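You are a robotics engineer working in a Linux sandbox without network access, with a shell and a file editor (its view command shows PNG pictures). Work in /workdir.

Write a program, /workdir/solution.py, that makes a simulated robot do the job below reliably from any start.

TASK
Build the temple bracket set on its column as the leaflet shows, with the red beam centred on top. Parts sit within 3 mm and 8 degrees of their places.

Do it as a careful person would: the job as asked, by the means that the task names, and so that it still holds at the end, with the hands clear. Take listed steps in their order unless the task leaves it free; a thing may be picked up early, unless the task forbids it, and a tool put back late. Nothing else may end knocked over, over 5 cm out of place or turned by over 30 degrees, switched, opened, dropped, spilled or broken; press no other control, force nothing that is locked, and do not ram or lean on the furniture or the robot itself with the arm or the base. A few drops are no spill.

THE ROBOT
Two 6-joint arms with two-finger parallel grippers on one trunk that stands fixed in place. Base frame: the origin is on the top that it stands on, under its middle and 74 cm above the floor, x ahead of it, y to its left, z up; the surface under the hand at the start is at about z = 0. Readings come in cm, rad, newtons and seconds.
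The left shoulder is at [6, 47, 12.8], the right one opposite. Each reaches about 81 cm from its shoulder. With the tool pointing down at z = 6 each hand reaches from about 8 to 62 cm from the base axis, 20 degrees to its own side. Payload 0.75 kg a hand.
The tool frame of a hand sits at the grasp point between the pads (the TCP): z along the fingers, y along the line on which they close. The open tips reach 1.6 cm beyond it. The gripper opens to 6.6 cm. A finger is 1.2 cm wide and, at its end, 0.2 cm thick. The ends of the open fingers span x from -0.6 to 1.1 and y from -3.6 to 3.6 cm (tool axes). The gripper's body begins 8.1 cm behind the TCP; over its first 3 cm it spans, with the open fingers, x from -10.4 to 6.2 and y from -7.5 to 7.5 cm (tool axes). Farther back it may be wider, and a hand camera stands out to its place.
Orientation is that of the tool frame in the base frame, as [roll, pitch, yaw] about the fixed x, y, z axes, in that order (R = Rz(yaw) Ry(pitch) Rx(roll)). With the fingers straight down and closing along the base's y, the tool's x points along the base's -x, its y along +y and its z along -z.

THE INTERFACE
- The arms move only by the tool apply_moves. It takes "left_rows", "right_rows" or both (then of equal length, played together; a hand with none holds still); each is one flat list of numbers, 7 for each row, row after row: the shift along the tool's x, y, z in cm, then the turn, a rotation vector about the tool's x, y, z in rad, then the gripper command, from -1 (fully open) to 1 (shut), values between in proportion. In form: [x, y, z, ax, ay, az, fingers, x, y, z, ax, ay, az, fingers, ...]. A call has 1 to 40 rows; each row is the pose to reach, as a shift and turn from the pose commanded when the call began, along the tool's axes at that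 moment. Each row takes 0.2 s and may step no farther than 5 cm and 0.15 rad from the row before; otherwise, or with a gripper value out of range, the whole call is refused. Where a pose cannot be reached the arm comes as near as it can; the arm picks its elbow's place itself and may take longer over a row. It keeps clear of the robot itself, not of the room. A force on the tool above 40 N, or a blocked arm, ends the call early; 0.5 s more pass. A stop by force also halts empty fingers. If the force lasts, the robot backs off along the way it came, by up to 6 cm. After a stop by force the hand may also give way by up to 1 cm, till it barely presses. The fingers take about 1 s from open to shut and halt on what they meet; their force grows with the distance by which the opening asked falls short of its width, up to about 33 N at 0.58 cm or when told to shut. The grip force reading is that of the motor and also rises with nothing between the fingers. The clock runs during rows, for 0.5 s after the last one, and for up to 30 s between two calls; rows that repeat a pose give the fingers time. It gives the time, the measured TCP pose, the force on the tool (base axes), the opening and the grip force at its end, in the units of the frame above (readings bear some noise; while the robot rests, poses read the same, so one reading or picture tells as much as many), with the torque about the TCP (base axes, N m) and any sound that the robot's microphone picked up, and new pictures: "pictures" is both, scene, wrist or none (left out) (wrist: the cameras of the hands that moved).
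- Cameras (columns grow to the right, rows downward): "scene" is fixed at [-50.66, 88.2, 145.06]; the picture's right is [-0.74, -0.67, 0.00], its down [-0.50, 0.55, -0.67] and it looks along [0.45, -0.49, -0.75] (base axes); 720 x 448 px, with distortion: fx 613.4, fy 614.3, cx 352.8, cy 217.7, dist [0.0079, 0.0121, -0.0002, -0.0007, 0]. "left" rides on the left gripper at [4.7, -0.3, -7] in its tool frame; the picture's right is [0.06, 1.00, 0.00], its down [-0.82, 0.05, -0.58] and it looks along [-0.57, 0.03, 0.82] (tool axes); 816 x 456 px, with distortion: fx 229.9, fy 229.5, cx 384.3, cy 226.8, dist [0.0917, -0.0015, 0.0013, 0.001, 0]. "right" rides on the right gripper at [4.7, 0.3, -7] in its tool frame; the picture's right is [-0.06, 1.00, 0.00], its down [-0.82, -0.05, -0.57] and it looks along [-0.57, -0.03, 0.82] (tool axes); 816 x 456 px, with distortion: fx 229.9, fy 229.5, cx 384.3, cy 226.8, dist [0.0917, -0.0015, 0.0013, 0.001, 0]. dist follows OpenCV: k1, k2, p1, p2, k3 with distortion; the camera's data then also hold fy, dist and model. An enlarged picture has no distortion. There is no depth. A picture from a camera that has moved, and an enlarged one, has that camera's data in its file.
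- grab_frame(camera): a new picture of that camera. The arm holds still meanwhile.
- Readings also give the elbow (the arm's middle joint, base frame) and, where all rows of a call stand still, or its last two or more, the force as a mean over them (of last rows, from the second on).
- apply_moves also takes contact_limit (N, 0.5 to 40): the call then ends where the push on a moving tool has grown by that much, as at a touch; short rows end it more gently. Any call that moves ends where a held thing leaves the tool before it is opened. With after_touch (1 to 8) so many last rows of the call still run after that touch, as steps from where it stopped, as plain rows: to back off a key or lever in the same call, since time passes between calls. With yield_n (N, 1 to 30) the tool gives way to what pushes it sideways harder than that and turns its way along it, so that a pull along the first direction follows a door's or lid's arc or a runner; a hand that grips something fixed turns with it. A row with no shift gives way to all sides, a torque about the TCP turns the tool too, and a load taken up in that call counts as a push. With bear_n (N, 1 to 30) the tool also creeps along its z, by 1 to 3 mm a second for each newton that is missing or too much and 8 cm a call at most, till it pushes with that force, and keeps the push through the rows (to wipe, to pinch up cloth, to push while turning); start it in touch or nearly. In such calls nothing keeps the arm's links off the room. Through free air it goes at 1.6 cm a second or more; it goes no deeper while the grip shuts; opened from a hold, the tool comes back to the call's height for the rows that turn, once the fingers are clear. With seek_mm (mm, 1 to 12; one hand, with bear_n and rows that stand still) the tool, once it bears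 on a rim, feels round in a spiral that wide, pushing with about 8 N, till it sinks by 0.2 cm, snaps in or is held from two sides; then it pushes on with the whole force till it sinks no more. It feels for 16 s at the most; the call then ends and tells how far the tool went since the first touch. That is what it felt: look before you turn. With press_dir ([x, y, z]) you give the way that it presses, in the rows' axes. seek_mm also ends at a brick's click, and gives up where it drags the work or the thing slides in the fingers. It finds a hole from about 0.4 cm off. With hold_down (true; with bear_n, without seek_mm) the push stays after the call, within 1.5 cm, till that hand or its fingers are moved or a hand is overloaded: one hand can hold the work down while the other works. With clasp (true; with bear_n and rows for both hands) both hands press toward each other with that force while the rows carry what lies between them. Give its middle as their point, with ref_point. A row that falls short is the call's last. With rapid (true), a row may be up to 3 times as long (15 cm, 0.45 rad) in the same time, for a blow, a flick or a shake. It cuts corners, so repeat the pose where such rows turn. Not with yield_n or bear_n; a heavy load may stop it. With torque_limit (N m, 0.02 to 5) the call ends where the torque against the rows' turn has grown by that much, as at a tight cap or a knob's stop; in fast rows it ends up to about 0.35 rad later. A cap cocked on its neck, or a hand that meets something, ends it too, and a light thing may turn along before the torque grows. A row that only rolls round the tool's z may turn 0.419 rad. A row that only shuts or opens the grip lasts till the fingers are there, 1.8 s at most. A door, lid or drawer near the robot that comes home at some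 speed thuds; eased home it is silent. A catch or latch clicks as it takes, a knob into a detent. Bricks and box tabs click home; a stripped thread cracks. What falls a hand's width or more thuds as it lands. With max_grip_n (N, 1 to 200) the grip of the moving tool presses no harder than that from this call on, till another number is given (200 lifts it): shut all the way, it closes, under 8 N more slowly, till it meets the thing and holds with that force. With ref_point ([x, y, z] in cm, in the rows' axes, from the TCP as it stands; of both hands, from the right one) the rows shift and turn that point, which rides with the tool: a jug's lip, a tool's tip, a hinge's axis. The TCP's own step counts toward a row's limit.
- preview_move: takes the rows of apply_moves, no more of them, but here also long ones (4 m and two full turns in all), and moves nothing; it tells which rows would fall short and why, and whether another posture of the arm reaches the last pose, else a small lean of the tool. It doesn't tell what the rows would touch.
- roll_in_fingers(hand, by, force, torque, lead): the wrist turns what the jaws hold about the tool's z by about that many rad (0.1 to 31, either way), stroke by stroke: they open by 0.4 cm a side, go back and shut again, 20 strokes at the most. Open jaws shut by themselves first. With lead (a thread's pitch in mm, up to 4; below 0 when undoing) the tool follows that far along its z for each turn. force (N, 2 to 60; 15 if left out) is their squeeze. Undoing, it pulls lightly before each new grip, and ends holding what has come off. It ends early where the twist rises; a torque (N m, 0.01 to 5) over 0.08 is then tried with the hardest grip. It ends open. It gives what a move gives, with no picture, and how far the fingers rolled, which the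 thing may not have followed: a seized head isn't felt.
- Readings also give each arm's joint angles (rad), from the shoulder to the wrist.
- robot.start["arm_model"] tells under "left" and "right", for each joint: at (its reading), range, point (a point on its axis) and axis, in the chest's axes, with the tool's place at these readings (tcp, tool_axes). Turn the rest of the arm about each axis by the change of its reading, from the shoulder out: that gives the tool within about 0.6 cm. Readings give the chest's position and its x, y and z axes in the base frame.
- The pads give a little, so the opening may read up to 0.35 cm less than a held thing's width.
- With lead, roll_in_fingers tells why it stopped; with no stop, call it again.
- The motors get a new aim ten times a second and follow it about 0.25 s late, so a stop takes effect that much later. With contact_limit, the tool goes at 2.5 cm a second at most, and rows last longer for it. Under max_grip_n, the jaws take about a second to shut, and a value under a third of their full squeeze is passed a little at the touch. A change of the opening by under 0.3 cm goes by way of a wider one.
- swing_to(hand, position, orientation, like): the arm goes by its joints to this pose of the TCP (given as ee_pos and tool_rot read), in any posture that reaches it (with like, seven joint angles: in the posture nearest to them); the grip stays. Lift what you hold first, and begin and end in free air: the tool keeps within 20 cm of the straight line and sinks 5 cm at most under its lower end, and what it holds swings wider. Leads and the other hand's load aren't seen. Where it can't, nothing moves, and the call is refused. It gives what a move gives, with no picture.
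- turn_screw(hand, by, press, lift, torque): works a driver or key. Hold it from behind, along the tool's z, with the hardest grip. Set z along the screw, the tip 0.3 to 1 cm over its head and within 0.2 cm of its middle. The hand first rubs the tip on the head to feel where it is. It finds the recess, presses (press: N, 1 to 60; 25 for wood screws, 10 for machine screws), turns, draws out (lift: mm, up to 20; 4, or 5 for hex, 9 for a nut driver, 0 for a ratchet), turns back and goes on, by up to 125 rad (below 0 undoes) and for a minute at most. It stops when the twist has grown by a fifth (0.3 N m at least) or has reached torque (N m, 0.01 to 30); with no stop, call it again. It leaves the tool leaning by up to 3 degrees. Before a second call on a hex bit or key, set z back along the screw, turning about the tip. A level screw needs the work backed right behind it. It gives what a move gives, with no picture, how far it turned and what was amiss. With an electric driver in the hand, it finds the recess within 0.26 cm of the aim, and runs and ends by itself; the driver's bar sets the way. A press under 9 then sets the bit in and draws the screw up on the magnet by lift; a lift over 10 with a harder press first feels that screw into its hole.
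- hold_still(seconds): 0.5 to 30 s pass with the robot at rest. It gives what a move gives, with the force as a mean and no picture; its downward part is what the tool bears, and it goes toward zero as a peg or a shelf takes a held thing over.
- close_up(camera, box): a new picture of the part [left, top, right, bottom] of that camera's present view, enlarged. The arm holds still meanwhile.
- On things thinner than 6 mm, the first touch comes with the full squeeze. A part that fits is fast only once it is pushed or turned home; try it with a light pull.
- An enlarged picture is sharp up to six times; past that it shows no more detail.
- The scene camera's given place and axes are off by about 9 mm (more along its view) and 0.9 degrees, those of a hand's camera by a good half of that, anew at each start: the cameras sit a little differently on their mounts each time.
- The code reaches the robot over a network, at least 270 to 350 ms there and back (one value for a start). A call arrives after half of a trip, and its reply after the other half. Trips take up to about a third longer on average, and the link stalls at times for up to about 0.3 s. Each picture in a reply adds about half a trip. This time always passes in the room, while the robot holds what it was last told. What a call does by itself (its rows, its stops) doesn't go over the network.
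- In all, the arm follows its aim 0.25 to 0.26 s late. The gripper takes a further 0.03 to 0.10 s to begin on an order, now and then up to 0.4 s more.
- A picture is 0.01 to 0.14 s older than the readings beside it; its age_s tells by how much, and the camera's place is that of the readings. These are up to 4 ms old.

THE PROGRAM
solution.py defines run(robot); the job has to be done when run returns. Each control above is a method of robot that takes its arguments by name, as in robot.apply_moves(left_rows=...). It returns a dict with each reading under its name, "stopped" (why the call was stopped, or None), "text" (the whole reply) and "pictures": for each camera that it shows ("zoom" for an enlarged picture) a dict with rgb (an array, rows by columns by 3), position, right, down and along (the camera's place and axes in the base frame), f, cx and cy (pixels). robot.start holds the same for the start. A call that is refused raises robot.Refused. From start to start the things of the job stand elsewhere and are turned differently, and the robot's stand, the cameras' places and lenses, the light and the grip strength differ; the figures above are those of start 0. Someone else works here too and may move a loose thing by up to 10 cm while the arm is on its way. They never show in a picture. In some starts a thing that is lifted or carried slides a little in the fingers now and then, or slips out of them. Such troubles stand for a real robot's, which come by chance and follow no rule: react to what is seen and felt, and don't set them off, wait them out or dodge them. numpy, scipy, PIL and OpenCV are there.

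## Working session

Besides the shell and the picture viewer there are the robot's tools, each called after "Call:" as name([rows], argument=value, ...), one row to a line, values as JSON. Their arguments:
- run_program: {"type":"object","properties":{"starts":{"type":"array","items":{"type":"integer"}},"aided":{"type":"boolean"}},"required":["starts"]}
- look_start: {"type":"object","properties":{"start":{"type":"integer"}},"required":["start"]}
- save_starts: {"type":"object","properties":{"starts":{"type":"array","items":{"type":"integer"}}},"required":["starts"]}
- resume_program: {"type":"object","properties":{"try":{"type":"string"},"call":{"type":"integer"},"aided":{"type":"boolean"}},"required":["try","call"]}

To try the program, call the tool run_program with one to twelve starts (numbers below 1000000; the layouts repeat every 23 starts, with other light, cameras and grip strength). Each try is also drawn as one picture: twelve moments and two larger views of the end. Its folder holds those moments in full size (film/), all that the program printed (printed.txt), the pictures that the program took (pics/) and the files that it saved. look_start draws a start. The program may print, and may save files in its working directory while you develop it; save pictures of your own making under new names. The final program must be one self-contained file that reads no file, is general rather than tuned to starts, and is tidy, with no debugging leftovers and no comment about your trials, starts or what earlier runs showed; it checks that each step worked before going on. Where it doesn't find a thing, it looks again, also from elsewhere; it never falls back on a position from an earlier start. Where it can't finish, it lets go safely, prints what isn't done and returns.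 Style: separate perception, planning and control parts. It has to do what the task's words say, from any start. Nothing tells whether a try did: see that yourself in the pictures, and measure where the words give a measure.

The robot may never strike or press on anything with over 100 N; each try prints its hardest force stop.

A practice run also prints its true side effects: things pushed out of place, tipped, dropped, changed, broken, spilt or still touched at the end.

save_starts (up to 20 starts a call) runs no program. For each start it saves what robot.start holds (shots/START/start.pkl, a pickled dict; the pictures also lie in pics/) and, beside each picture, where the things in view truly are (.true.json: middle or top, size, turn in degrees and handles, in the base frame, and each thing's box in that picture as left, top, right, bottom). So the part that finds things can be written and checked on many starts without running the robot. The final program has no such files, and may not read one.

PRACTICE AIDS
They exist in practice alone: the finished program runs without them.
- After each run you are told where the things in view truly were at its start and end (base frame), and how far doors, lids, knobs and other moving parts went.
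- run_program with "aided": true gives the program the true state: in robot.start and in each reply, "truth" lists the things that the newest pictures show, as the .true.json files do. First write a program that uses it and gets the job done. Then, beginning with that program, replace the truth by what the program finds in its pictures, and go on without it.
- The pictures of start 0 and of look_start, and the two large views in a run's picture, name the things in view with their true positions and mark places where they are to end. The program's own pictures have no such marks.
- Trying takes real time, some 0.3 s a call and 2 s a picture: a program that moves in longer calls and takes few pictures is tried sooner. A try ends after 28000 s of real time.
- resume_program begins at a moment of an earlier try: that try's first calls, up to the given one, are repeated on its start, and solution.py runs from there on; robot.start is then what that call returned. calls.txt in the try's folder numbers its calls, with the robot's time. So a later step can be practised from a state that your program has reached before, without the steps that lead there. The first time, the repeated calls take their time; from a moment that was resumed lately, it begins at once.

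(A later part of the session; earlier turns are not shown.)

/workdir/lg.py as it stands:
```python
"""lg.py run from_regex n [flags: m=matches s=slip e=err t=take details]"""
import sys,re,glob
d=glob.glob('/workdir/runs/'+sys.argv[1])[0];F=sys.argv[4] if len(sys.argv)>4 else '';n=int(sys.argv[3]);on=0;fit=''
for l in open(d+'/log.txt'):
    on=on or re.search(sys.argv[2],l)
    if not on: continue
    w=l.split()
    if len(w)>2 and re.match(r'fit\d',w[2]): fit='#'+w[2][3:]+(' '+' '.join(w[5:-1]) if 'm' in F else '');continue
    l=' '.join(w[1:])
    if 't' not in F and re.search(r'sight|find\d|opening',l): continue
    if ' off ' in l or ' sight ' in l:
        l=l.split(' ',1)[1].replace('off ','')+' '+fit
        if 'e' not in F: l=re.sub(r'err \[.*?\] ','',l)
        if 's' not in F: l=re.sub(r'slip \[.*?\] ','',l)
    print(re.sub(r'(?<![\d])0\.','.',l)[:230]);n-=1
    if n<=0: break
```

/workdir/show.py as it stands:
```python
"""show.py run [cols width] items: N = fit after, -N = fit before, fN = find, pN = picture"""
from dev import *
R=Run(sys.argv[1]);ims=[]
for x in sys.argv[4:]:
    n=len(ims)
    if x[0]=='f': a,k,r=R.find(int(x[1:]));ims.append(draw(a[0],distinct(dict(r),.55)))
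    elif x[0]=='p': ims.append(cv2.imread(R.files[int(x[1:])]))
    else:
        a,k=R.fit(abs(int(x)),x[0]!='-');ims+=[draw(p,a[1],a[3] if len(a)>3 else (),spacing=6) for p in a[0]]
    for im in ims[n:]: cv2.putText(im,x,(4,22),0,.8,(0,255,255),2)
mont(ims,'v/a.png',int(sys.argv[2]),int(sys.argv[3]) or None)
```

Call:
run_program(starts=[205,212,213,214,215,216,217,218,219,220,221,222])

```text
start 205: the program ran to its end; ended at 888 s after 692 calls; force stops 0; side effects: none; picture: runs/040_start205/film.png
truly, at the start (base frame, cm): stone-footed column middle [40.9, -9.6, 4.5], turned 79.0 degrees; large bearing block middle [15.9, -11.4, 1.8], turned -100.0 degrees; short reddish arm middle [12.1, 22.9, 1.6], turned 12.0 degrees; short black arm middle [33.2, 13.1, 1.6], turned 83.0 degrees; long reddish arm middle [39.5, 18.8, 1.6], turned -88.0 degrees; long black arm middle [56.0, 24.3, 1.6], turned 52.0 degrees; small bearing block middle [36.0, -40.1, 1.2], turned 29.0 degrees; small bearing block middle [51.1, -21.5, 1.2], turned 121.0 degrees; small bearing block middle [28.1, -6.9, 1.2], turned -125.0 degrees; small bearing block middle [34.1, -24.6, 1.2], turned -47.0 degrees; small bearing block middle [50.8, -43.4, 1.2], turned -58.0 degrees; small bearing block middle [51.1, -33.2, 1.2], turned -94.0 degrees; small bearing block middle [20.5, -32.7, 1.2], turned 70.0 degrees; eave beam middle [30.8, -51.5, 1.2], turned 18.0 degrees; leaflet middle [64.2, -10.0, 13.3], turned -90.0 degrees; censer lid middle [28.3, 39.0, 1.5], turned -90.0 degrees
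truly, at the end (base frame, cm): stone-footed column middle [40.9, -9.6, 4.5], turned 79.0 degrees; large bearing block middle [41.0, -9.7, 9.6], turned -101.0 degrees; short reddish arm middle [40.9, -9.7, 11.4], turned -101.0 degrees; short black arm middle [40.9, -9.6, 11.4], turned -11.0 degrees; long reddish arm middle [41.0, -9.6, 15.3], turned 79.0 degrees; long black arm middle [41.0, -9.6, 15.3], turned -10.0 degrees; small bearing block middle [41.0, -9.6, 17.4], turned 79.0 degrees; small bearing block middle [46.2, -10.6, 13.6], turned 170.0 degrees; small bearing block middle [35.7, -8.7, 13.6], turned 170.0 degrees; small bearing block middle [41.9, -4.4, 13.5], turned -101.0 degrees; small bearing block middle [39.9, -14.9, 13.5], turned -101.0 degrees; small bearing block middle [42.7, -0.8, 17.4], turned -101.0 degrees; small bearing block middle [39.3, -18.5, 17.4], turned -101.0 degrees; eave beam middle [41.0, -9.5, 18.8], turned -101.0 degrees; plain panel middle [39.8, 44.7, 6.5], turned 0.0 degrees; lattice panel middle [39.8, 49.2, 6.5], turned 0.0 degrees

start 212: the program ran to its end; ended at 555 s after 397 calls; force stops 0; side effects: bracket block is still touched; picture: runs/040_start212/film.png
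truly, at the start (base frame, cm): stone-footed column middle [35.3, -10.7, 4.5], turned -102.0 degrees; large bearing block middle [21.5, -16.5, 1.8], turned 21.0 degrees; short reddish arm middle [13.5, 19.8, 1.6], turned 145.0 degrees; short black arm middle [26.1, 7.9, 1.6], turned 50.0 degrees; long reddish arm middle [34.7, 22.5, 1.6], turned -90.0 degrees; long black arm middle [42.1, 17.0, 1.6], turned -107.0 degrees; small bearing block middle [13.5, -12.1, 1.2], turned 29.0 degrees; small bearing block middle [20.3, -8.7, 1.2], turned -89.0 degrees; small bearing block middle [38.2, -22.0, 1.2], turned -90.0 degrees; small bearing block middle [30.4, -40.8, 1.2], turned 15.0 degrees; small bearing block middle [38.3, -37.9, 1.2], turned 123.0 degrees; small bearing block middle [24.8, -43.2, 1.2], turned 58.0 degrees; small bearing block middle [49.8, -36.4, 1.2], turned -162.0 degrees; eave beam middle [47.3, -11.9, 1.2], turned 98.0 degrees; arch panel middle [39.8, 53.6, 6.5], turned 0.0 degrees; lattice panel middle [39.8, 49.2, 6.5], turned 0.0 degrees
truly, at the end (base frame, cm): stone-footed column middle [35.2, -10.7, 4.5], turned -102.0 degrees; large bearing block middle [35.2, -10.7, 9.6], turned 169.0 degrees; short reddish arm middle [35.2, -10.7, 11.4], turned 79.0 degrees; short black arm middle [35.2, -10.7, 11.4], turned -11.0 degrees; long reddish arm middle [34.7, 22.5, 1.6], turned -90.0 degrees; long black arm middle [42.1, 17.0, 1.6], turned -107.0 degrees; small bearing block middle [13.5, -12.1, 1.2], turned 29.0 degrees; small bearing block middle [31.7, -42.4, 25.0], turned 179.0 degrees; small bearing block middle [30.0, -9.7, 13.6], turned -11.0 degrees; small bearing block middle [30.4, -40.8, 1.2], turned 15.0 degrees; small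 bearing block middle [38.3, -37.9, 1.2], turned 123.0 degrees; small bearing block middle [24.8, -43.2, 1.2], turned 58.0 degrees; small bearing block middle [49.8, -36.4, 1.2], turned -162.0 degrees; eave beam middle [47.3, -11.9, 1.2], turned 98.0 degrees; plain panel middle [39.8, 44.8, 6.5], turned 0.0 degrees; lattice panel middle [39.8, 49.2, 6.5], turned 0.0 degrees
Setback: the small block and its seat do not show clearly
Setback: the small block and its seat do not show clearly
Setback: there is no place to set the small block down
Setback: there is no place to set the small block down
Setback: there is no place to set the small block down
Setback: there is no place to set the small block down
Setback: there is no place to set the small block down
Setback: there is no place to set the small block down
Setback: there is no place to set the small block down
Setback: there is no place to set the small block down
Not done: small block, small block, small block, long reddish arm, long black arm, small block, small block, small block, red beam
Setback: there is no place to set the small block down

start 213: the program ran to its end; ended at 1057 s after 754 calls; force stops 0; side effects: none; picture: runs/040_start213/film.png
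truly, at the start (base frame, cm): stone-footed column middle [40.1, -18.7, 4.5], turned 20.0 degrees; large bearing block middle [23.7, -0.3, 1.8], turned -101.0 degrees; short reddish arm middle [17.6, 17.3, 1.6], turned -92.0 degrees; short black arm middle [28.4, 14.7, 1.6], turned -102.0 degrees; long reddish arm middle [38.8, 23.5, 1.6], turned 87.0 degrees; long black arm middle [44.9, 13.6, 1.6], turned -84.0 degrees; small bearing block middle [38.1, 7.3, 1.2], turned -42.0 degrees; small bearing block middle [35.8, -0.8, 1.2], turned -73.0 degrees; small bearing block middle [30.0, -7.7, 1.2], turned -142.0 degrees; small bearing block middle [22.2, -10.6, 1.2], turned 82.0 degrees; small bearing block middle [37.5, -40.8, 1.2], turned 137.0 degrees; small bearing block middle [27.7, -47.8, 1.2], turned -117.0 degrees; small bearing block middle [19.4, -40.1, 1.2], turned 48.0 degrees; eave beam middle [46.6, -43.4, 1.2], turned -82.0 degrees; leaflet middle [64.0, -7.6, 13.3], turned -87.0 degrees; leaf halo middle [39.8, 40.2, 6.6], turned 0.0 degrees
truly, at the end (base frame, cm): stone-footed column middle [40.1, -18.7, 4.5], turned 20.0 degrees; large bearing block middle [40.1, -18.7, 9.6], turned -160.0 degrees; short reddish arm middle [40.2, -18.7, 11.4], turned -160.0 degrees; short black arm middle [40.2, -18.7, 11.4], turned -70.0 degrees; long reddish arm middle [40.3, -18.7, 15.3], turned 20.0 degrees; long black arm middle [40.2, -18.7, 15.3], turned 109.0 degrees; small bearing block middle [31.8, -21.8, 17.4], turned -160.0 degrees; small bearing block middle [42.0, -23.7, 13.6], turned -71.0 degrees; small bearing block middle [38.4, -13.7, 13.6], turned -71.0 degrees; small bearing block middle [45.1, -17.0, 13.5], turned 20.0 degrees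; small bearing block middle [35.1, -20.5, 13.5], turned 20.0 degrees; small bearing block middle [40.3, -18.8, 17.4], turned -160.0 degrees; small bearing block middle [48.7, -15.8, 17.4], turned -160.0 degrees; eave beam middle [40.2, -18.8, 18.8], turned 20.0 degrees; plain panel middle [39.8, 44.8, 6.5], turned 0.0 degrees; leaf halo middle [39.8, 40.2, 6.6], turned 0.0 degrees
Setback: the short reddish arm and its seat do not show clearly
Setback: the short reddish arm and its seat do not show clearly
Setback: the left arm was stopped: stopped in row 1 (left hand): the held thing left the tool; the commanded pose is now the measured one
Setback: the left arm was stopped: stopped in row 2 (left hand): the held thing left the tool; the commanded pose is now the measured one

start 214: the program ran to its end; ended at 891 s after 687 calls; force stops 0; side effects: none; picture: runs/040_start214/film.png
truly, at the start (base frame, cm): stone-footed column middle [42.7, -20.9, 4.5], turned -177.0 degrees; large bearing block middle [40.7, 7.0, 1.8], turned 117.0 degrees; short reddish arm middle [20.9, 4.7, 1.6], turned 100.0 degrees; short black arm middle [44.9, 24.1, 1.6], turned -63.0 degrees; long reddish arm middle [30.2, -2.7, 1.6], turned 76.0 degrees; long black arm middle [12.9, 6.2, 1.6], turned 75.0 degrees; small bearing block middle [37.8, -1.7, 1.2], turned 134.0 degrees; small bearing block middle [20.3, -30.0, 1.2], turned -10.0 degrees; small bearing block middle [31.2, -50.6, 1.2], turned -5.0 degrees; small bearing block middle [38.0, -48.9, 1.2], turned 132.0 degrees; small bearing block middle [41.5, -35.3, 1.2], turned 65.0 degrees; small bearing block middle [21.7, -24.0, 1.2], turned -50.0 degrees; small bearing block middle [22.0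, -41.1, 1.2], turned -11.0 degrees; eave beam middle [48.7, -47.2, 1.2], turned 93.0 degrees; arch panel middle [39.8, 48.6, 6.5], turned 0.0 degrees; lattice panel middle [39.8, 44.2, 6.5], turned 0.0 degrees
truly, at the end (base frame, cm): stone-footed column middle [42.7, -20.9, 4.5], turned -177.0 degrees; large bearing block middle [42.7, -20.9, 9.6], turned 93.0 degrees; short reddish arm middle [42.7, -20.9, 11.4], turned -177.0 degrees; short black arm middle [42.8, -20.9, 11.4], turned -87.0 degrees; long reddish arm middle [42.8, -20.9, 15.3], turned 2.0 degrees; long black arm middle [42.8, -20.9, 15.3], turned -87.0 degrees; small bearing block middle [33.8, -21.3, 17.4], turned -178.0 degrees; small bearing block middle [42.8, -20.9, 17.4], turned 3.0 degrees; small bearing block middle [37.4, -21.1, 13.5], turned 3.0 degrees; small bearing block middle [42.5, -15.6, 13.6], turned 93.0 degrees; small bearing block middle [48.1, -20.7, 13.5], turned 3.0 degrees; small bearing block middle [51.7, -20.6, 17.4], turned -178.0 degrees; eave beam middle [42.7, -20.9, 18.8], turned -178.0 degrees; arch panel middle [39.8, 48.6, 6.5], turned 0.0 degrees; lattice panel middle [39.8, 44.2, 6.5], turned 0.0 degrees; plain panel middle [39.8, 39.8, 6.5], turned 0.0 degrees
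Setback: the left camera does not show the fingers clearly
Setback: the small block does not show under the hand
Setback: the small block is not where it was

start 215: the program ran to its end; ended at 961 s after 695 calls; force stops 0; side effects: none; picture: runs/040_start215/film.png
truly, at the start (base frame, cm): stone-footed column middle [41.3, -0.2, 4.5], turned -158.0 degrees; large bearing block middle [31.0, -13.8, 1.8], turned -67.0 degrees; short reddish arm middle [21.3, 0.9, 1.6], turned 107.0 degrees; short black arm middle [32.4, 19.8, 1.6], turned -83.0 degrees; long reddish arm middle [42.8, 19.0, 1.6], turned -111.0 degrees; long black arm middle [10.7, 22.3, 1.6], turned 149.0 degrees; small bearing block middle [19.1, -17.8, 1.2], turned -143.0 degrees; small bearing block middle [28.5, -40.9, 1.2], turned -47.0 degrees; small bearing block middle [43.6, -18.0, 1.2], turned -56.0 degrees; small bearing block middle [30.9, -28.8, 1.2], turned 57.0 degrees; small bearing block middle [17.8, -33.9, 1.2], turned 12.0 degrees; small bearing block middle [46.8, -52.5, 1.2], turned 115.0 degrees; small bearing block middle [20.9, -45.4, 1.2], turned -6.0 degrees; eave beam middle [49.8, -41.8, 1.2], turned -9.0 degrees; lattice panel middle [39.8, 49.2, 6.5], turned 0.0 degrees; plain panel middle [39.8, 44.7, 6.5], turned 0.0 degrees
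truly, at the end (base frame, cm): stone-footed column middle [41.3, -0.2, 4.5], turned -158.0 degrees; large bearing block middle [41.4, -0.2, 9.6], turned -68.0 degrees; short reddish arm middle [41.4, -0.3, 11.4], turned 21.0 degrees; short black arm middle [41.4, -0.3, 11.4], turned 111.0 degrees; long reddish arm middle [41.5, -0.2, 15.3], turned -159.0 degrees; long black arm middle [41.4, -0.2, 15.3], turned -69.0 degrees; small bearing block middle [43.3, -5.2, 13.6], turned 111.0 degrees; small bearing block middle [36.4, -2.1, 13.5], turned -159.0 degrees; small bearing block middle [39.5, 4.7, 13.6], turned -69.0 degrees; small bearing block middle [46.3, 1.7, 13.5], turned 21.0 degrees; small bearing block middle [41.5, -0.2, 17.4], turned -159.0 degrees; small bearing block middle [49.9, 3.0, 17.4], turned 21.0 degrees; small bearing block middle [33.1, -3.4, 17.4], turned -159.0 degrees; eave beam middle [41.4, -0.2, 18.8], turned 21.0 degrees; plain panel middle [39.8, 44.7, 6.5], turned 0.0 degrees; lattice panel middle [39.8, 49.2, 6.5], turned 0.0 degrees
Setback: the long reddish arm does not show under the hand
Setback: the long reddish arm is not where it was

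start 216: the program ran to its end; ended at 1028 s after 770 calls; force stops 0; side effects: none; picture: runs/040_start216/film.png
truly, at the start (base frame, cm): stone-footed column middle [40.5, -1.3, 4.5], turned 6.0 degrees; large bearing block middle [32.1, -27.1, 1.8], turned 95.0 degrees; short reddish arm middle [17.6, -4.9, 1.6], turned -176.0 degrees; short black arm middle [23.0, 17.1, 1.6], turned -70.0 degrees; long reddish arm middle [38.2, 19.2, 1.6], turned 128.0 degrees; long black arm middle [61.0, 21.7, 1.6], turned -80.0 degrees; small bearing block middle [36.7, -11.7, 1.2], turned -95.0 degrees; small bearing block middle [42.2, -15.7, 1.2], turned 110.0 degrees; small bearing block middle [27.8, -42.1, 1.2], turned -96.0 degrees; small bearing block middle [30.4, -13.5, 1.2], turned 169.0 degrees; small bearing block middle [18.9, -14.9, 1.2], turned 50.0 degrees; small bearing block middle [25.5, -19.3, 1.2], turned -79.0 degrees; small bearing block middle [48.6, -40.3, 1.2], turned -36.0 degrees; eave beam middle [48.3, -23.9, 1.2], turned -88.0 degrees; leaf halo middle [39.8, 40.2, 6.6], turned 0.0 degrees; censer lid middle [28.3, 39.0, 1.5], turned -90.0 degrees
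truly, at the end (base frame, cm): stone-footed column middle [40.5, -1.3, 4.5], turned 6.0 degrees; large bearing block middle [40.5, -1.3, 9.6], turned -84.0 degrees; short reddish arm middle [40.4, -1.3, 11.4], turned 6.0 degrees; short black arm middle [40.4, -1.2, 11.4], turned 96.0 degrees; long reddish arm middle [40.4, -1.2, 15.3], turned 6.0 degrees; long black arm middle [40.4, -1.2, 15.3], turned 96.0 degrees; small bearing block middle [39.9, 4.0, 13.6], turned -84.0 degrees; small bearing block middle [40.9, -6.5, 13.6], turned 96.0 degrees; small bearing block middle [35.2, -1.8, 13.5], turned -174.0 degrees; small bearing block middle [45.7, -0.7, 13.5], turned -174.0 degrees; small bearing block middle [31.5, -2.2, 17.4], turned -174.0 degrees; small bearing block middle [40.5, -1.2, 17.4], turned 6.0 degrees; small bearing block middle [49.4, -0.3, 17.4], turned -174.0 degrees; eave beam middle [40.5, -1.3, 18.8], turned -174.0 degrees; plain panel middle [39.8, 44.8, 6.5], turned 0.0 degrees; leaf halo middle [39.8, 40.2, 6.6], turned 0.0 degrees

start 217: the program ran to its end; ended at 890 s after 770 calls; force stops 0; side effects: none; picture: runs/040_start217/film.png
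truly, at the start (base frame, cm): stone-footed column middle [38.3, -16.5, 4.5], turned -54.0 degrees; large bearing block middle [29.5, 0.8, 1.8], turned 159.0 degrees; short reddish arm middle [18.0, 5.4, 1.6], turned 64.0 degrees; short black arm middle [31.9, 13.4, 1.6], turned 89.0 degrees; long reddish arm middle [37.5, 18.1, 1.6], turned 80.0 degrees; long black arm middle [45.0, 6.2, 1.6], turned -93.0 degrees; small bearing block middle [25.8, -40.3, 1.2], turned 38.0 degrees; small bearing block middle [29.2, -31.2, 1.2], turned -127.0 degrees; small bearing block middle [43.7, -29.6, 1.2], turned -120.0 degrees; small bearing block middle [18.7, -42.5, 1.2], turned -60.0 degrees; small bearing block middle [25.9, -11.6, 1.2], turned 171.0 degrees; small bearing block middle [20.1, -23.6, 1.2], turned 60.0 degrees; small bearing block middle [47.8, -47.7, 1.2], turned 16.0 degrees; eave beam middle [31.2, -54.6, 1.2], turned 166.0 degrees; arch panel middle [34.8, 48.6, 6.5], turned 0.0 degrees; lattice panel middle [34.8, 44.2, 6.5], turned 0.0 degrees
truly, at the end (base frame, cm): stone-footed column middle [38.3, -16.5, 4.5], turned -54.0 degrees; large bearing block middle [38.3, -16.5, 9.6], turned -144.0 degrees; short reddish arm middle [38.3, -16.5, 11.4], turned -54.0 degrees; short black arm middle [38.3, -16.5, 11.4], turned 36.0 degrees; long reddish arm middle [38.3, -16.6, 15.3], turned 127.0 degrees; long black arm middle [38.3, -16.5, 15.3], turned -143.0 degrees; small bearing block middle [38.3, -16.5, 17.4], turned 126.0 degrees; small bearing block middle [35.1, -12.2, 13.5], turned -54.0 degrees; small bearing block middle [42.6, -13.4, 13.6], turned 37.0 degrees; small bearing block middle [43.7, -23.8, 17.4], turned -54.0 degrees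; small bearing block middle [34.0, -19.7, 13.6], turned -143.0 degrees; small bearing block middle [41.4, -20.8, 13.5], turned 126.0 degrees; small bearing block middle [33.0, -9.3, 17.4], turned 126.0 degrees; eave beam middle [38.4, -16.6, 18.8], turned 127.0 degrees; arch panel middle [34.8, 48.6, 6.5], turned 0.0 degrees; lattice panel middle [34.8, 44.2, 6.5], turned 0.0 degrees

start 218: the program ran to its end; ended at 884 s after 682 calls; force stops 0; side effects: none; picture: runs/040_start218/film.png
truly, at the start (base frame, cm): stone-footed column middle [19.6, -7.1, 4.5], turned 7.0 degrees; large bearing block middle [24.4, 6.0, 1.8], turned 162.0 degrees; short reddish arm middle [8.2, 16.2, 1.6], turned 138.0 degrees; short black arm middle [25.2, 15.3, 1.6], turned -152.0 degrees; long reddish arm middle [37.2, 15.8, 1.6], turned 88.0 degrees; long black arm middle [46.4, 7.9, 1.6], turned -61.0 degrees; small bearing block middle [41.2, -41.9, 1.2], turned 134.0 degrees; small bearing block middle [44.7, -15.1, 1.2], turned -23.0 degrees; small bearing block middle [48.6, -47.6, 1.2], turned 91.0 degrees; small bearing block middle [33.0, -23.8, 1.2], turned -20.0 degrees; small bearing block middle [33.9, -29.6, 1.2], turned -34.0 degrees; small bearing block middle [21.6, -30.3, 1.2], turned 83.0 degrees; small bearing block middle [29.3, -54.0, 1.2], turned -36.0 degrees; eave beam middle [52.7, -35.7, 1.2], turned 173.0 degrees; lattice panel middle [39.8, 49.2, 6.5], turned 0.0 degrees; plain panel middle [39.8, 44.8, 6.5], turned 0.0 degrees
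truly, at the end (base frame, cm): stone-footed column middle [19.6, -7.1, 4.5], turned 7.0 degrees; large bearing block middle [19.6, -7.1, 9.6], turned -173.0 degrees; short reddish arm middle [19.6, -7.0, 11.4], turned -174.0 degrees; short black arm middle [19.6, -7.0, 11.4], turned 96.0 degrees; long reddish arm middle [19.6, -7.0, 15.3], turned 6.0 degrees; long black arm middle [19.6, -7.0, 15.3], turned -84.0 degrees; small bearing block middle [20.2, -12.3, 13.6], turned 96.0 degrees; small bearing block middle [24.9, -6.4, 13.5], turned -174.0 degrees; small bearing block middle [19.7, -6.9, 17.4], turned 7.0 degrees; small bearing block middle [19.1, -1.8, 13.6], turned -84.0 degrees; small bearing block middle [14.3, -7.6, 13.5], turned -174.0 degrees; small bearing block middle [28.5, -5.9, 17.4], turned -173.0 degrees; small bearing block middle [10.6, -8.0, 17.4], turned -173.0 degrees; eave beam middle [19.8, -7.0, 18.8], turned -173.0 degrees; plain panel middle [39.8, 44.8, 6.5], turned 0.0 degrees; lattice panel middle [39.8, 49.2, 6.5], turned 0.0 degrees
Setback: the small block does not show under the hand
Setback: the small block is not where it was
Setback: the small block and its seat do not show clearly
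Setback: the small block and its seat do not show clearly

start 219: the program ran to its end; ended at 1011 s after 774 calls; force stops 0; side effects: none; picture: runs/040_start219/film.png
truly, at the start (base frame, cm): stone-footed column middle [27.2, -3.2, 4.5], turned 173.0 degrees; large bearing block middle [10.9, -18.8, 1.8], turned -69.0 degrees; short reddish arm middle [11.5, 16.7, 1.6], turned 113.0 degrees; short black arm middle [25.3, 7.5, 1.6], turned 178.0 degrees; long reddish arm middle [40.3, 14.7, 1.6], turned -176.0 degrees; long black arm middle [48.2, -1.9, 1.6], turned -94.0 degrees; small bearing block middle [20.1, -52.4, 1.2], turned -15.0 degrees; small bearing block middle [26.9, -21.6, 1.2], turned 131.0 degrees; small bearing block middle [50.2, -23.4, 1.2], turned -147.0 degrees; small bearing block middle [41.6, -36.7, 1.2], turned 24.0 degrees; small bearing block middle [38.4, -10.6, 1.2], turned -162.0 degrees; small bearing block middle [23.5, -32.4, 1.2], turned -164.0 degrees; small bearing block middle [43.0, -24.0, 1.2], turned -160.0 degrees; eave beam middle [58.3, -37.8, 1.2], turned -6.0 degrees; lattice panel middle [39.8, 49.2, 6.5], turned 0.0 degrees; plain panel middle [39.8, 44.7, 6.5], turned 0.0 degrees
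truly, at the end (base frame, cm): stone-footed column middle [27.2, -3.2, 4.5], turned 173.0 degrees; large bearing block middle [27.1, -3.3, 9.6], turned 83.0 degrees; short reddish arm middle [27.1, -3.3, 11.4], turned -6.0 degrees; short black arm middle [27.1, -3.2, 11.4], turned 84.0 degrees; long reddish arm middle [27.1, -3.3, 15.3], turned -6.0 degrees; long black arm middle [27.1, -3.2, 15.3], turned -96.0 degrees; small bearing block middle [36.0, -4.3, 17.4], turned 173.0 degrees; small bearing block middle [27.7, 2.1, 13.6], turned 84.0 degrees; small bearing block middle [32.4, -3.9, 13.5], turned 174.0 degrees; small bearing block middle [21.9, -2.7, 13.5], turned 174.0 degrees; small bearing block middle [18.2, -2.2, 17.4], turned -7.0 degrees; small bearing block middle [27.1, -3.2, 17.4], turned 173.0 degrees; eave beam middle [27.1, -3.3, 18.8], turned -7.0 degrees; plain panel middle [39.8, 44.7, 6.5], turned 0.0 degrees; lattice panel middle [39.8, 49.2, 6.5], turned 0.0 degrees; arch panel middle [39.8, 53.6, 6.5], turned 0.0 degrees

start 220: the program ran to its end; ended at 777 s after 638 calls; force stops 0; side effects: none; picture: runs/040_start220/film.png
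truly, at the start (base frame, cm): stone-footed column middle [18.1, -8.0, 4.5], turned -27.0 degrees; large bearing block middle [14.7, 7.6, 1.8], turned 6.0 degrees; short reddish arm middle [28.8, 11.7, 1.6], turned -61.0 degrees; short black arm middle [9.7, 22.2, 1.6], turned 175.0 degrees; long reddish arm middle [48.5, 21.6, 1.6], turned 121.0 degrees; long black arm middle [34.0, -12.8, 1.6], turned 102.0 degrees; small bearing block middle [34.4, -41.3, 1.2], turned -31.0 degrees; small bearing block middle [46.9, -20.4, 1.2], turned -71.0 degrees; small bearing block middle [26.9, -38.0, 1.2], turned 6.0 degrees; small bearing block middle [32.0, -55.6, 1.2], turned -30.0 degrees; small bearing block middle [25.3, -24.0, 1.2], turned 70.0 degrees; small bearing block middle [32.3, -31.1, 1.2], turned -144.0 degrees; small bearing block middle [43.0, -10.9, 1.2], turned 43.0 degrees; eave beam middle [43.7, -47.9, 1.2], turned 107.0 degrees; arch panel middle [39.8, 48.6, 6.5], turned 0.0 degrees; lattice panel middle [39.8, 44.2, 6.5], turned 0.0 degrees
truly, at the end (base frame, cm): stone-footed column middle [18.1, -8.0, 4.5], turned -27.0 degrees; large bearing block middle [18.1, -8.1, 9.6], turned -117.0 degrees; short reddish arm middle [18.1, -8.1, 11.4], turned 153.0 degrees; short black arm middle [18.2, -8.0, 11.4], turned 63.0 degrees; long reddish arm middle [18.2, -8.1, 15.3], turned 153.0 degrees; long black arm middle [18.2, -8.1, 15.3], turned 63.0 degrees; small bearing block middle [18.2, -8.1, 17.4], turned -27.0 degrees; small bearing block middle [13.4, -5.6, 13.5], turned -27.0 degrees; small bearing block middle [10.3, -4.0, 17.4], turned -27.0 degrees; small bearing block middle [26.3, -12.2, 17.4], turned 153.0 degrees; small bearing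 block middle [15.8, -12.8, 13.6], turned 63.0 degrees; small bearing block middle [22.9, -10.4, 13.5], turned -27.0 degrees; small bearing block middle [20.6, -3.3, 13.6], turned 63.0 degrees; eave beam middle [18.2, -8.2, 18.8], turned 153.0 degrees; lattice panel middle [39.8, 44.2, 6.5], turned 0.0 degrees; arch panel middle [39.8, 48.6, 6.5], turned 0.0 degrees

start 221: the program ran to its end; ended at 1003 s after 765 calls; force stops 0; side effects: none; picture: runs/040_start221/film.png
truly, at the start (base frame, cm): stone-footed column middle [31.3, -14.4, 4.5], turned -133.0 degrees; large bearing block middle [52.9, 21.9, 1.8], turned 96.0 degrees; short reddish arm middle [6.6, 20.0, 1.6], turned -45.0 degrees; short black arm middle [28.8, 23.4, 1.6], turned 131.0 degrees; long reddish arm middle [45.8, 20.7, 1.6], turned 94.0 degrees; long black arm middle [40.2, 2.4, 1.6], turned -11.0 degrees; small bearing block middle [39.8, -39.5, 1.2], turned 64.0 degrees; small bearing block middle [16.2, -6.5, 1.2], turned -20.0 degrees; small bearing block middle [45.9, -23.6, 1.2], turned -137.0 degrees; small bearing block middle [43.9, -52.6, 1.2], turned 21.0 degrees; small bearing block middle [33.8, -41.4, 1.2], turned 118.0 degrees; small bearing block middle [24.5, -42.4, 1.2], turned 18.0 degrees; small bearing block middle [37.5, -52.4, 1.2], turned 170.0 degrees; eave beam middle [38.9, -31.9, 1.2], turned 173.0 degrees; lattice panel middle [39.8, 49.2, 6.5], turned 0.0 degrees; plain panel middle [39.8, 44.8, 6.5], turned 0.0 degrees
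truly, at the end (base frame, cm): stone-footed column middle [31.3, -14.4, 4.5], turned -133.0 degrees; large bearing block middle [31.2, -14.4, 9.6], turned 137.0 degrees; short reddish arm middle [31.2, -14.4, 11.4], turned -133.0 degrees; short black arm middle [31.2, -14.4, 11.4], turned -43.0 degrees; long reddish arm middle [31.3, -14.3, 15.3], turned 47.0 degrees; long black arm middle [31.3, -14.3, 15.3], turned 137.0 degrees; small bearing block middle [34.8, -10.5, 13.5], turned 47.0 degrees; small bearing block middle [35.1, -18.0, 13.6], turned -43.0 degrees; small bearing block middle [27.4, -10.7, 13.6], turned -43.0 degrees; small bearing block middle [25.2, -20.9, 17.4], turned 47.0 degrees; small bearing block middle [27.6, -18.2, 13.5], turned 47.0 degrees; small bearing block middle [31.3, -14.4, 17.4], turned 47.0 degrees; small bearing block middle [37.5, -7.8, 17.4], turned -133.0 degrees; eave beam middle [31.3, -14.4, 18.8], turned -133.0 degrees; plain panel middle [39.8, 44.8, 6.5], turned 0.0 degrees; lattice panel middle [39.8, 49.2, 6.5], turned 0.0 degrees
Setback: the large block is not where it was
Setback: the short reddish arm is not where it was
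Setback: the short black arm is not where it was
Setback: the long reddish arm is not where it was

start 222: the program ran to its end; ended at 1337 s after 1052 calls; force stops 0; side effects: none; picture: runs/040_start222/film.png
truly, at the start (base frame, cm): stone-footed column middle [34.6, -6.8, 4.5], turned -66.0 degrees; large bearing block middle [19.4, 10.1, 1.8], turned -50.0 degrees; short reddish arm middle [16.0, 21.4, 1.6], turned 135.0 degrees; short black arm middle [35.3, 27.7, 1.6], turned -108.0 degrees; long reddish arm middle [42.8, 15.1, 1.6], turned -95.0 degrees; long black arm middle [48.7, 19.8, 1.6], turned 96.0 degrees; small bearing block middle [16.9, -13.4, 1.2], turned 76.0 degrees; small bearing block middle [15.3, -37.5, 1.2], turned -151.0 degrees; small bearing block middle [29.9, -44.7, 1.2], turned 146.0 degrees; small bearing block middle [18.2, -22.0, 1.2], turned -58.0 degrees; small bearing block middle [30.2, -39.1, 1.2], turned -9.0 degrees; small bearing block middle [35.9, -23.1, 1.2], turned 109.0 degrees; small bearing block middle [45.3, -20.1, 1.2], turned 34.0 degrees; eave beam middle [47.8, -36.9, 1.2], turned -99.0 degrees; leaflet middle [63.4, -6.7, 13.3], turned -90.0 degrees; leaf halo middle [39.8, 40.2, 6.6], turned 0.0 degrees
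truly, at the end (base frame, cm): stone-footed column middle [43.0, -10.0, 4.5], turned -61.0 degrees; large bearing block middle [43.0, -10.0, 9.6], turned -152.0 degrees; short reddish arm middle [42.9, -10.1, 11.4], turned -62.0 degrees; short black arm middle [43.0, -10.1, 11.4], turned 28.0 degrees; long reddish arm middle [42.9, -10.2, 15.3], turned 119.0 degrees; long black arm middle [42.9, -10.2, 15.3], turned 28.0 degrees; small bearing block middle [42.9, -10.2, 17.4], turned -61.0 degrees; small bearing block middle [47.3, -18.1, 17.4], turned 119.0 degrees; small bearing block middle [38.6, -2.3, 17.4], turned -61.0 degrees; small bearing block middle [40.4, -5.4, 13.5], turned 119.0 degrees; small bearing block middle [45.5, -14.8, 13.5], turned -62.0 degrees; small bearing block middle [38.3, -12.6, 13.6], turned 28.0 degrees; small bearing block middle [47.7, -7.6, 13.6], turned 28.0 degrees; eave beam middle [42.9, -10.2, 18.8], turned 119.0 degrees; plain panel middle [39.8, 44.7, 6.5], turned 0.0 degrees; lattice panel middle [39.8, 49.2, 6.5], turned 0.0 degrees
Setback: the large block and its seat do not show clearly
Setback: the red beam does not sit right
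```

```bash
cd /workdir; python3 st.py 040 | cut -c1-330; grep -h ' room ' runs/040*/log.txt | awk '{print $(NF-1)}' | tr '\n' ' '; echo; python3 lg.py 040_start212 'INSPECT 4' 70 sm | cut -c1-190
```

```text
040_start205 L3 1r+ 2l+ 3r++ 4r+ 5r+ 6r+ 7r+ sd 8r+ sd 9r++ 10r+ 11r+ 12r+ 13r+ END 888.2 c692 cpu112
040_start212 L 1r+ 2l+ 3r++ 4r+ 5r--- [c381 unclear] 5r [c387 unclear] sd [c388 there is no place to set the small block down] sd [c389 there is no place to set the small block down] sd [c390 there is no place to set the small block down] sd [c391 there is no place to set the small block down] sd [c392 there is no place to set t
040_start213 L 1r+ 2r [c71 unclear] 2r [c75 unclear] sd 2r+ 3r++ 4r+ 5r+ 6r+ 7r+ [c377 SLIP] L [c400 SLIP] L sd 8r+ sd 9r++ 10r+ 11r+ sd 12r+ 13r+ END 1056.9 c754 cpu159
040_start214 [c2 the left camera does not show the fingers clearly] L2 1r+ 2r+ sd 3r++ 4r+ 5r+ [c307 nosight] [c311 moved] 6r+ 7r+ 8r+ 9r++ 10r+ 11r+ 12r+ 13r+ END 890.8 c687 cpu106
040_start215 L 1r+ 2r+ 3l++ 4r+ 5r+ 6r+ 7r+ [c336 nosight] [c341 moved] L sd 8r+ 9l++ 10r+ sd 11l+ 12r+ 13r+ END 960.5 c695 cpu141
040_start216 L2 1r+ 2r+ 3l++ 4r+ 5r+ 6r+ 7r-+ sd 8r+ sd 9r++ 10r+ sd 11r+ 12r+ 13r+ END 1027.9 c770 cpu128
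040_start217 L 1r+ 2r+ 3r++ 4r+ 5r+ 6r+ 7r+ 8r+ sd 9r++ 10r+ 11r+ sd 12r+ 13r+ END 890.0 c770 cpu109
040_start218 L 1l+ 2r+ 3l++ 4r+ 5r+ 6r+ 7r+ 8r+ 9l++ [c490 nosight] [c492 moved] 10r+ 11r+ 12r [c582 unclear] 12r [c586 unclear] sd 12r+ 13r+ END 884.0 c682 cpu133
040_start219 L4 1r+ 2l+ 3l++ 4r+ 5r+ 6r+ 7r+ 8l+ 9r++ 10r+ 11r+ 12r--+ sd 13r+ END 1010.4 c774 cpu140
040_start220 L 1l+ 2l+ 3l++ 4r+ 5r+ 6r+ 7r+ 8l+ 9r++ 10r+ 11r+ 12r+ 13r+ END 776.4 c638 cpu103
040_start221 L [c15 moved] sd 1r+ [c83 moved] sd 2r+ [c166 moved] sd 3r++ 4r+ 5r+ 6r+ 7r+ [c418 moved] sd 8r+ 9r++ 10r+ 11r+ 12r-+ 13r+ END 1003.2 c765 cpu148
040_start222 L8 1r [c48 unclear] 1r+ sd 2r+ sd 3r+-+-+-++ 4r+ 5r+ 6r+ 7r+ sd 8r+ sd 9r+++ 10r+ sd 11l+ 12r+ 13r+ [c1003 notright] T4 13r+ END 1337.1 c1052 cpu217
-59.8]] -59.2]] -59.4]] -63.0]] -57.8]] -57.5]] -65.8]] -59.7]] -59.5]] -61.4]] -60.8]] -56.0]] 
c192 INSPECT 4 True [-.06 .06 .01|.0 -.0 .7]
c194 TAKE right sb [19.9 -8. -. ] tilt 0 cost 6.9 lean 30 roll 0 at [. . 1.6] spot None
c209 INSERT 5 right
[-.66 .09 5.13|2.5 -1.3 -1.1] slip [-.01 .05 -.13|-1.1 -.0 -.6] #126 81 c 135:.92 lb 93:.86 sra 118:.94 sba 108:.92 sb 41:.90 sb 86:.65
[.08 .02 1.99|.2 -.1 -.2] slip [-.01 .06 -.13|-1.2 .1 -.7] #131 83 c 134:.93 lb 91:.88 sra 89:.93 sba 94:.83 sb 41:.83 sb 87:.63
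c215 LINEUP .60 (0, 0)
[.05 .11 1.12|-.4 -.4 -.3] slip [-.02 .06 -.14|-1.2 -.2 -.6] #140 85 c 135:.89 lb 84:.62 sra 75:.80 sba 90:.65 sb 40:.07 sb 87:.68
[-.20 .02 1.04|.1 -.7 .9] slip [-.01 .06 -.14|-1.1 .0 -.7] #149 87 c 140:.93 lb 96:.64 sra 82:.77 sba 83:.62 sb 41:.05 sb 88:.62
[-.02 .11 .87|-1.3 -1.1 -1.4] slip [-.01 .06 -.14|-1.2 .2 -.7] #158 89 c 151:.90 lb 94:.56 sra 82:.79 sba 88:.53 sb 41:.02 sb 87:.64
[.19 -.10 .89|-.8 -1.5 .7] slip [-.01 .05 -.14|-1.1 -.1 -.7] #165 91 c 152:.89 lb 98:.62 sra 83:.82 sba 87:.53 sb 41:.02 sb 74:.62
[-.21 -.02 .95|.0 -.7 .1] slip [-.01 .06 -.14|-1.2 .1 -.7] #174 93 c 141:.90 lb 97:.74 sra 86:.79 sba 85:.54 sb 39:.05 sb 90:.65
[.22 -.10 1.09|-.1 -1.2 .8] slip [.00 -.00 -.01|.1 -.1 -.0] #183 95 c 151:.92 lb 90:.62 sra 86:.80 sba 86:.61 sb 41:.05 sb 87:.65
[-.02 .04 .76|.1 -.2 -1.0] slip [.00 .01 -.01|-.1 -.1 -.1] #190 97 c 141:.96 lb 82:.56 sra 67:.82 sba 87:.60 sb 37:.06 sb 92:.62
[-.21 .08 .50|.5 -.4 .3] slip [-.00 -.00 -.00|.1 -.2 -.0] #199 99 c 143:.87 lb 95:.66 sra 80:.55 sba 88:.58 sb 35:.03 sb 94:.60
[-.29 -.07 .72|.4 -.4 1.3] slip [-.00 .00 -.01|-.0 -.3 -.0] #208 101 c 141:.88 lb 103:.72 sra 84:.72 sba 86:.63 sb 35:.03 sb 95:.61
c267 DIP .60 False
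c267 LINEUP .60 (0, 0)
[-.00 .28 .89|-.5 -.9 -2.4] slip [.00 .00 -.01|-.1 -.1 -.1] #217 103 c 147:.94 lb 100:.64 sra 76:.85 sba 82:.59 sb 36:.03 sb 89:.63
[.10 .25 .87|-.4 -.3 -1.6] slip [.00 .01 -.01|-.2 -.0 -.1] #224 105 c 143:.93 lb 92:.59 sra 82:.79 sba 75:.53 sb 40:.02 sb 88:.56
[-.00 -.14 .91|.1 -.3 1.1] slip [-.00 -.00 .00|.0 -.1 -.0] #233 107 c 139:.94 lb 82:.58 sra 73:.85 sba 84:.66 sb 39:.00 sb 95:.55
[-.11 -.09 .98|.3 -.8 .9] slip [.00 .00 -.01|-.0 -.1 -.1] #240 109 c 142:.96 lb 90:.69 sra 82:.80 sba 84:.64 sb 42:.05 sb 85:.66
[.22 -.02 .90|-1.1 -.5 -.4] slip [.01 .01 -.01|-.3 -.1 -.2] #247 111 c 150:.93 lb 90:.72 sra 82:.84 sba 77:.58 sb 40:.00 sb 87:.65
[-.20 .02 1.05|-.1 -.5 .7] slip [-.00 .00 -.01|-.0 -.2 -.0] #256 113 c 138:.92 lb 100:.67 sra 87:.78 sba 77:.66 sb 40:.08 sb 92:.63
[.06 .20 1.00|-1.1 -.4 -1.4] slip [.01 .01 -.00|-.3 .1 -.2] #265 115 c 150:.87 lb 100:.60 sra 85:.79 sba 79:.58 sb 42:.05 sb 73:.61
[-.08 .18 .48|-.5 -1.0 -.1] slip [-.00 .00 -.01|-.1 -.2 -.1] #272 117 c 145:.90 lb 92:.66 sra 77:.62 sba 86:.52 sb 35:.00 sb 93:.63
[-.12 .28 .78|-.8 -.6 -1.9] slip [-.00 .01 .00|-.3 -.0 -.1] #281 119 c 138:.92 lb 100:.69 sra 79:.78 sba 86:.56 sb 39:.05 sb 100:.52
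c319 DIP .60 False
c319 LINEUP .60 (0, 0)
[.18 .02 1.00|-.7 -1.3 .7] slip [-.00 .00 -.00|-.1 -.2 -.1] #290 121 c 138:.91 lb 93:.60 sra 87:.81 sba 81:.60 sb 40:.02 sb 92:.57
[-.07 .03 .95|-.6 -.6 .1] slip [-.00 .00 -.00|-.1 -.1 -.0] #299 123 c 138:.89 lb 101:.67 sra 80:.81 sba 80:.63 sb 39:.02 sb 79:.59
[.12 .09 1.01|-.7 -.9 -.6] slip [-.00 .00 -.00|-.1 -.1 -.1] #308 125 c 140:.96 lb 91:.68 sra 85:.75 sba 79:.53 sb 42:.02 sb 92:.56
[-.12 -.10 .75|.4 -.4 1.3] slip [.00 .00 -.01|-.1 -.1 -.1] #317 127 c 140:.90 lb 99:.58 sra 79:.80 sba 83:.61 sb 39:.05 sb 95:.66
[.12 -.05 .97|-1.2 -.5 -.3] slip [.00 .01 -.00|-.2 -.0 -.2] #324 129 c 141:.94 lb 91:.65 sra 82:.81 sba 79:.58 sb 41:.02 sb 92:.52
[.07 .06 1.09|-1.2 -.2 .9] slip [-.00 .01 -.01|-.3 -.2 -.2] #333 131 c 138:.95 lb 96:.59 sra 80:.83 sba 79:.59 sb 42:.12 sb 97:.56
[-.67 .15 .46|-14.1 9.6 .2] slip [-.02 -.00 .01|.3 -.6 -.4] #340 133 c 144:.86 lb 98:.64 sra 73:.63 sba 82:.60 sb 36:.03 sb 198:.68
[-.63 .13 .66|-14.5 9.8 -.4] slip [-.02 .00 .01|.1 -.5 -.5] #349 135 c 143:.84 lb 106:.62 sra 77:.77 sba 74:.51 sb 35:.03 sb 125:.56
c364 DIP .60 False
c364 LINEUP .60 (.15, 0)
[.10 -.03 1.01|-.6 1.1 -1.4] slip [-.01 -.00 -.00|.3 -.8 -.5] #358 137 c 188:.75 lb 83:.72 sra 71:.90 sba 85:.59 sb 34:.10 sb 173:.54
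[.40 -.17 .87|.1 .3 1.1] slip [-.03 -.01 .01|.4 -1.2 -.6] #367 139 c 187:.78 lb 78:.60 sra 72:.86 sba 82:.49 sb 32:.10 sb 86:.58
c381 SETBACK the small block and its seat do not show clearly
c384 INSERT 5 right
[.45 .12 3.04|-.2 .7 -1.7] slip [-.03 -.00 .02|.2 -.8 -.3] #376 141 c 179:.78 lb 90:.89 sra 100:.94 sba 93:.93 sb 42:.93 sb 90:.61
c387 SETBACK the small block and its seat do not show clearly
c388 SETDOWN right
c388 SETBACK there is no place to set the small block down
c389 SETDOWN right
c389 SETBACK there is no place to set the small block down
c390 SETDOWN right
c390 SETBACK there is no place to set the small block down
c391 SETDOWN right
c391 SETBACK there is no place to set the small block down
c392 SETDOWN right
c392 SETBACK there is no place to set the small block down
c393 SETDOWN right
c393 SETBACK there is no place to set the small block down
c394 SETDOWN right
c394 SETBACK there is no place to set the small block down
c395 SETDOWN right
c395 SETBACK there is no place to set the small block down
c396 SETDOWN right
c396 SETBACK there is no place to set the small block down
c397 END cpu 137
```

```bash
cd /workdir && grep -E ' fit1(2[2-9]|3[0-9]|40) ' runs/040_start212/log.txt | cut -c9-; python3 show.py 040_start212 2 780 127 128 132 133
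```

```text
211  fit122 p 80 lb 35:0.72 sra 26:0.89 sba 35:0.97 sb 86:0.65 0.1s
212  fit123 p 81 c 134:0.92 lb 57:0.94 sra 93:0.92 sba 77:0.91 sb 41:0.93 sb 0:0.00 0.0s
212  fit124 p 80 81 c 136:0.92 lb 95:0.87 sra 117:0.95 sba 108:0.92 sb 41:0.88 sb 86:0.65 0.1s
212  fit125 p 80 81 c 136:0.92 lb 95:0.85 sra 118:0.94 sba 109:0.92 sb 41:0.88 sb 85:0.65 0.8s
212  fit126 p 80 81 c 135:0.92 lb 93:0.86 sra 118:0.94 sba 108:0.92 sb 41:0.90 sb 86:0.65 0.1s
214  fit127 p 82 lb 35:0.70 sra 11:0.91 sba 32:1.00 sb 88:0.64 0.1s
215  fit128 p 83 c 134:0.92 lb 57:0.98 sra 80:0.91 sba 59:0.81 sb 41:0.85 sb 0:0.00 0.0s
215  fit129 p 82 83 c 136:0.90 lb 92:0.88 sra 88:0.93 sba 96:0.84 sb 41:0.83 sb 88:0.64 0.1s
215  fit130 p 82 83 c 135:0.92 lb 91:0.89 sra 89:0.91 sba 94:0.83 sb 41:0.83 sb 86:0.64 0.7s
215  fit131 p 82 83 c 134:0.93 lb 91:0.88 sra 89:0.93 sba 94:0.83 sb 41:0.83 sb 87:0.63 0.1s
220  fit132 p 84 c 1:0.00 lb 33:0.37 sra 4:0.50 sba 34:0.94 sb 91:0.65 0.1s
220  fit133 p 84 lb 34:0.49 sra 6:0.83 sba 31:1.00 sb 92:0.67 0.3s
220  fit134 p 84 c 1:0.00 lb 52:0.64 sra 10:0.90 sba 31:1.00 sb 95:0.66 0.0s
221  fit135 p 85 c 136:0.96 lb 56:0.86 sra 73:0.78 sba 49:0.46 sb 36:0.09 sb 0:0.00 0.1s
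221  fit136 p 85 c 138:0.94 lb 58:0.86 sra 73:0.80 sba 50:0.50 sb 36:0.06 sb 0:0.00 0.5s
221  fit137 p 85 c 141:0.94 lb 57:0.86 sra 73:0.82 sba 48:0.41 sb 37:0.08 sb 0:0.00 0.0s
221  fit138 p 84 85 c 135:0.90 lb 88:0.66 sra 76:0.80 sba 89:0.65 sb 40:0.07 sb 91:0.65 0.3s
221  fit139 p 84 85 c 135:0.89 lb 81:0.65 sra 74:0.82 sba 90:0.64 sb 40:0.10 sb 86:0.71 1.0s
221  fit140 p 84 85 c 135:0.89 lb 84:0.62 sra 75:0.80 sba 90:0.65 sb 40:0.07 sb 87:0.68 0.1s
```

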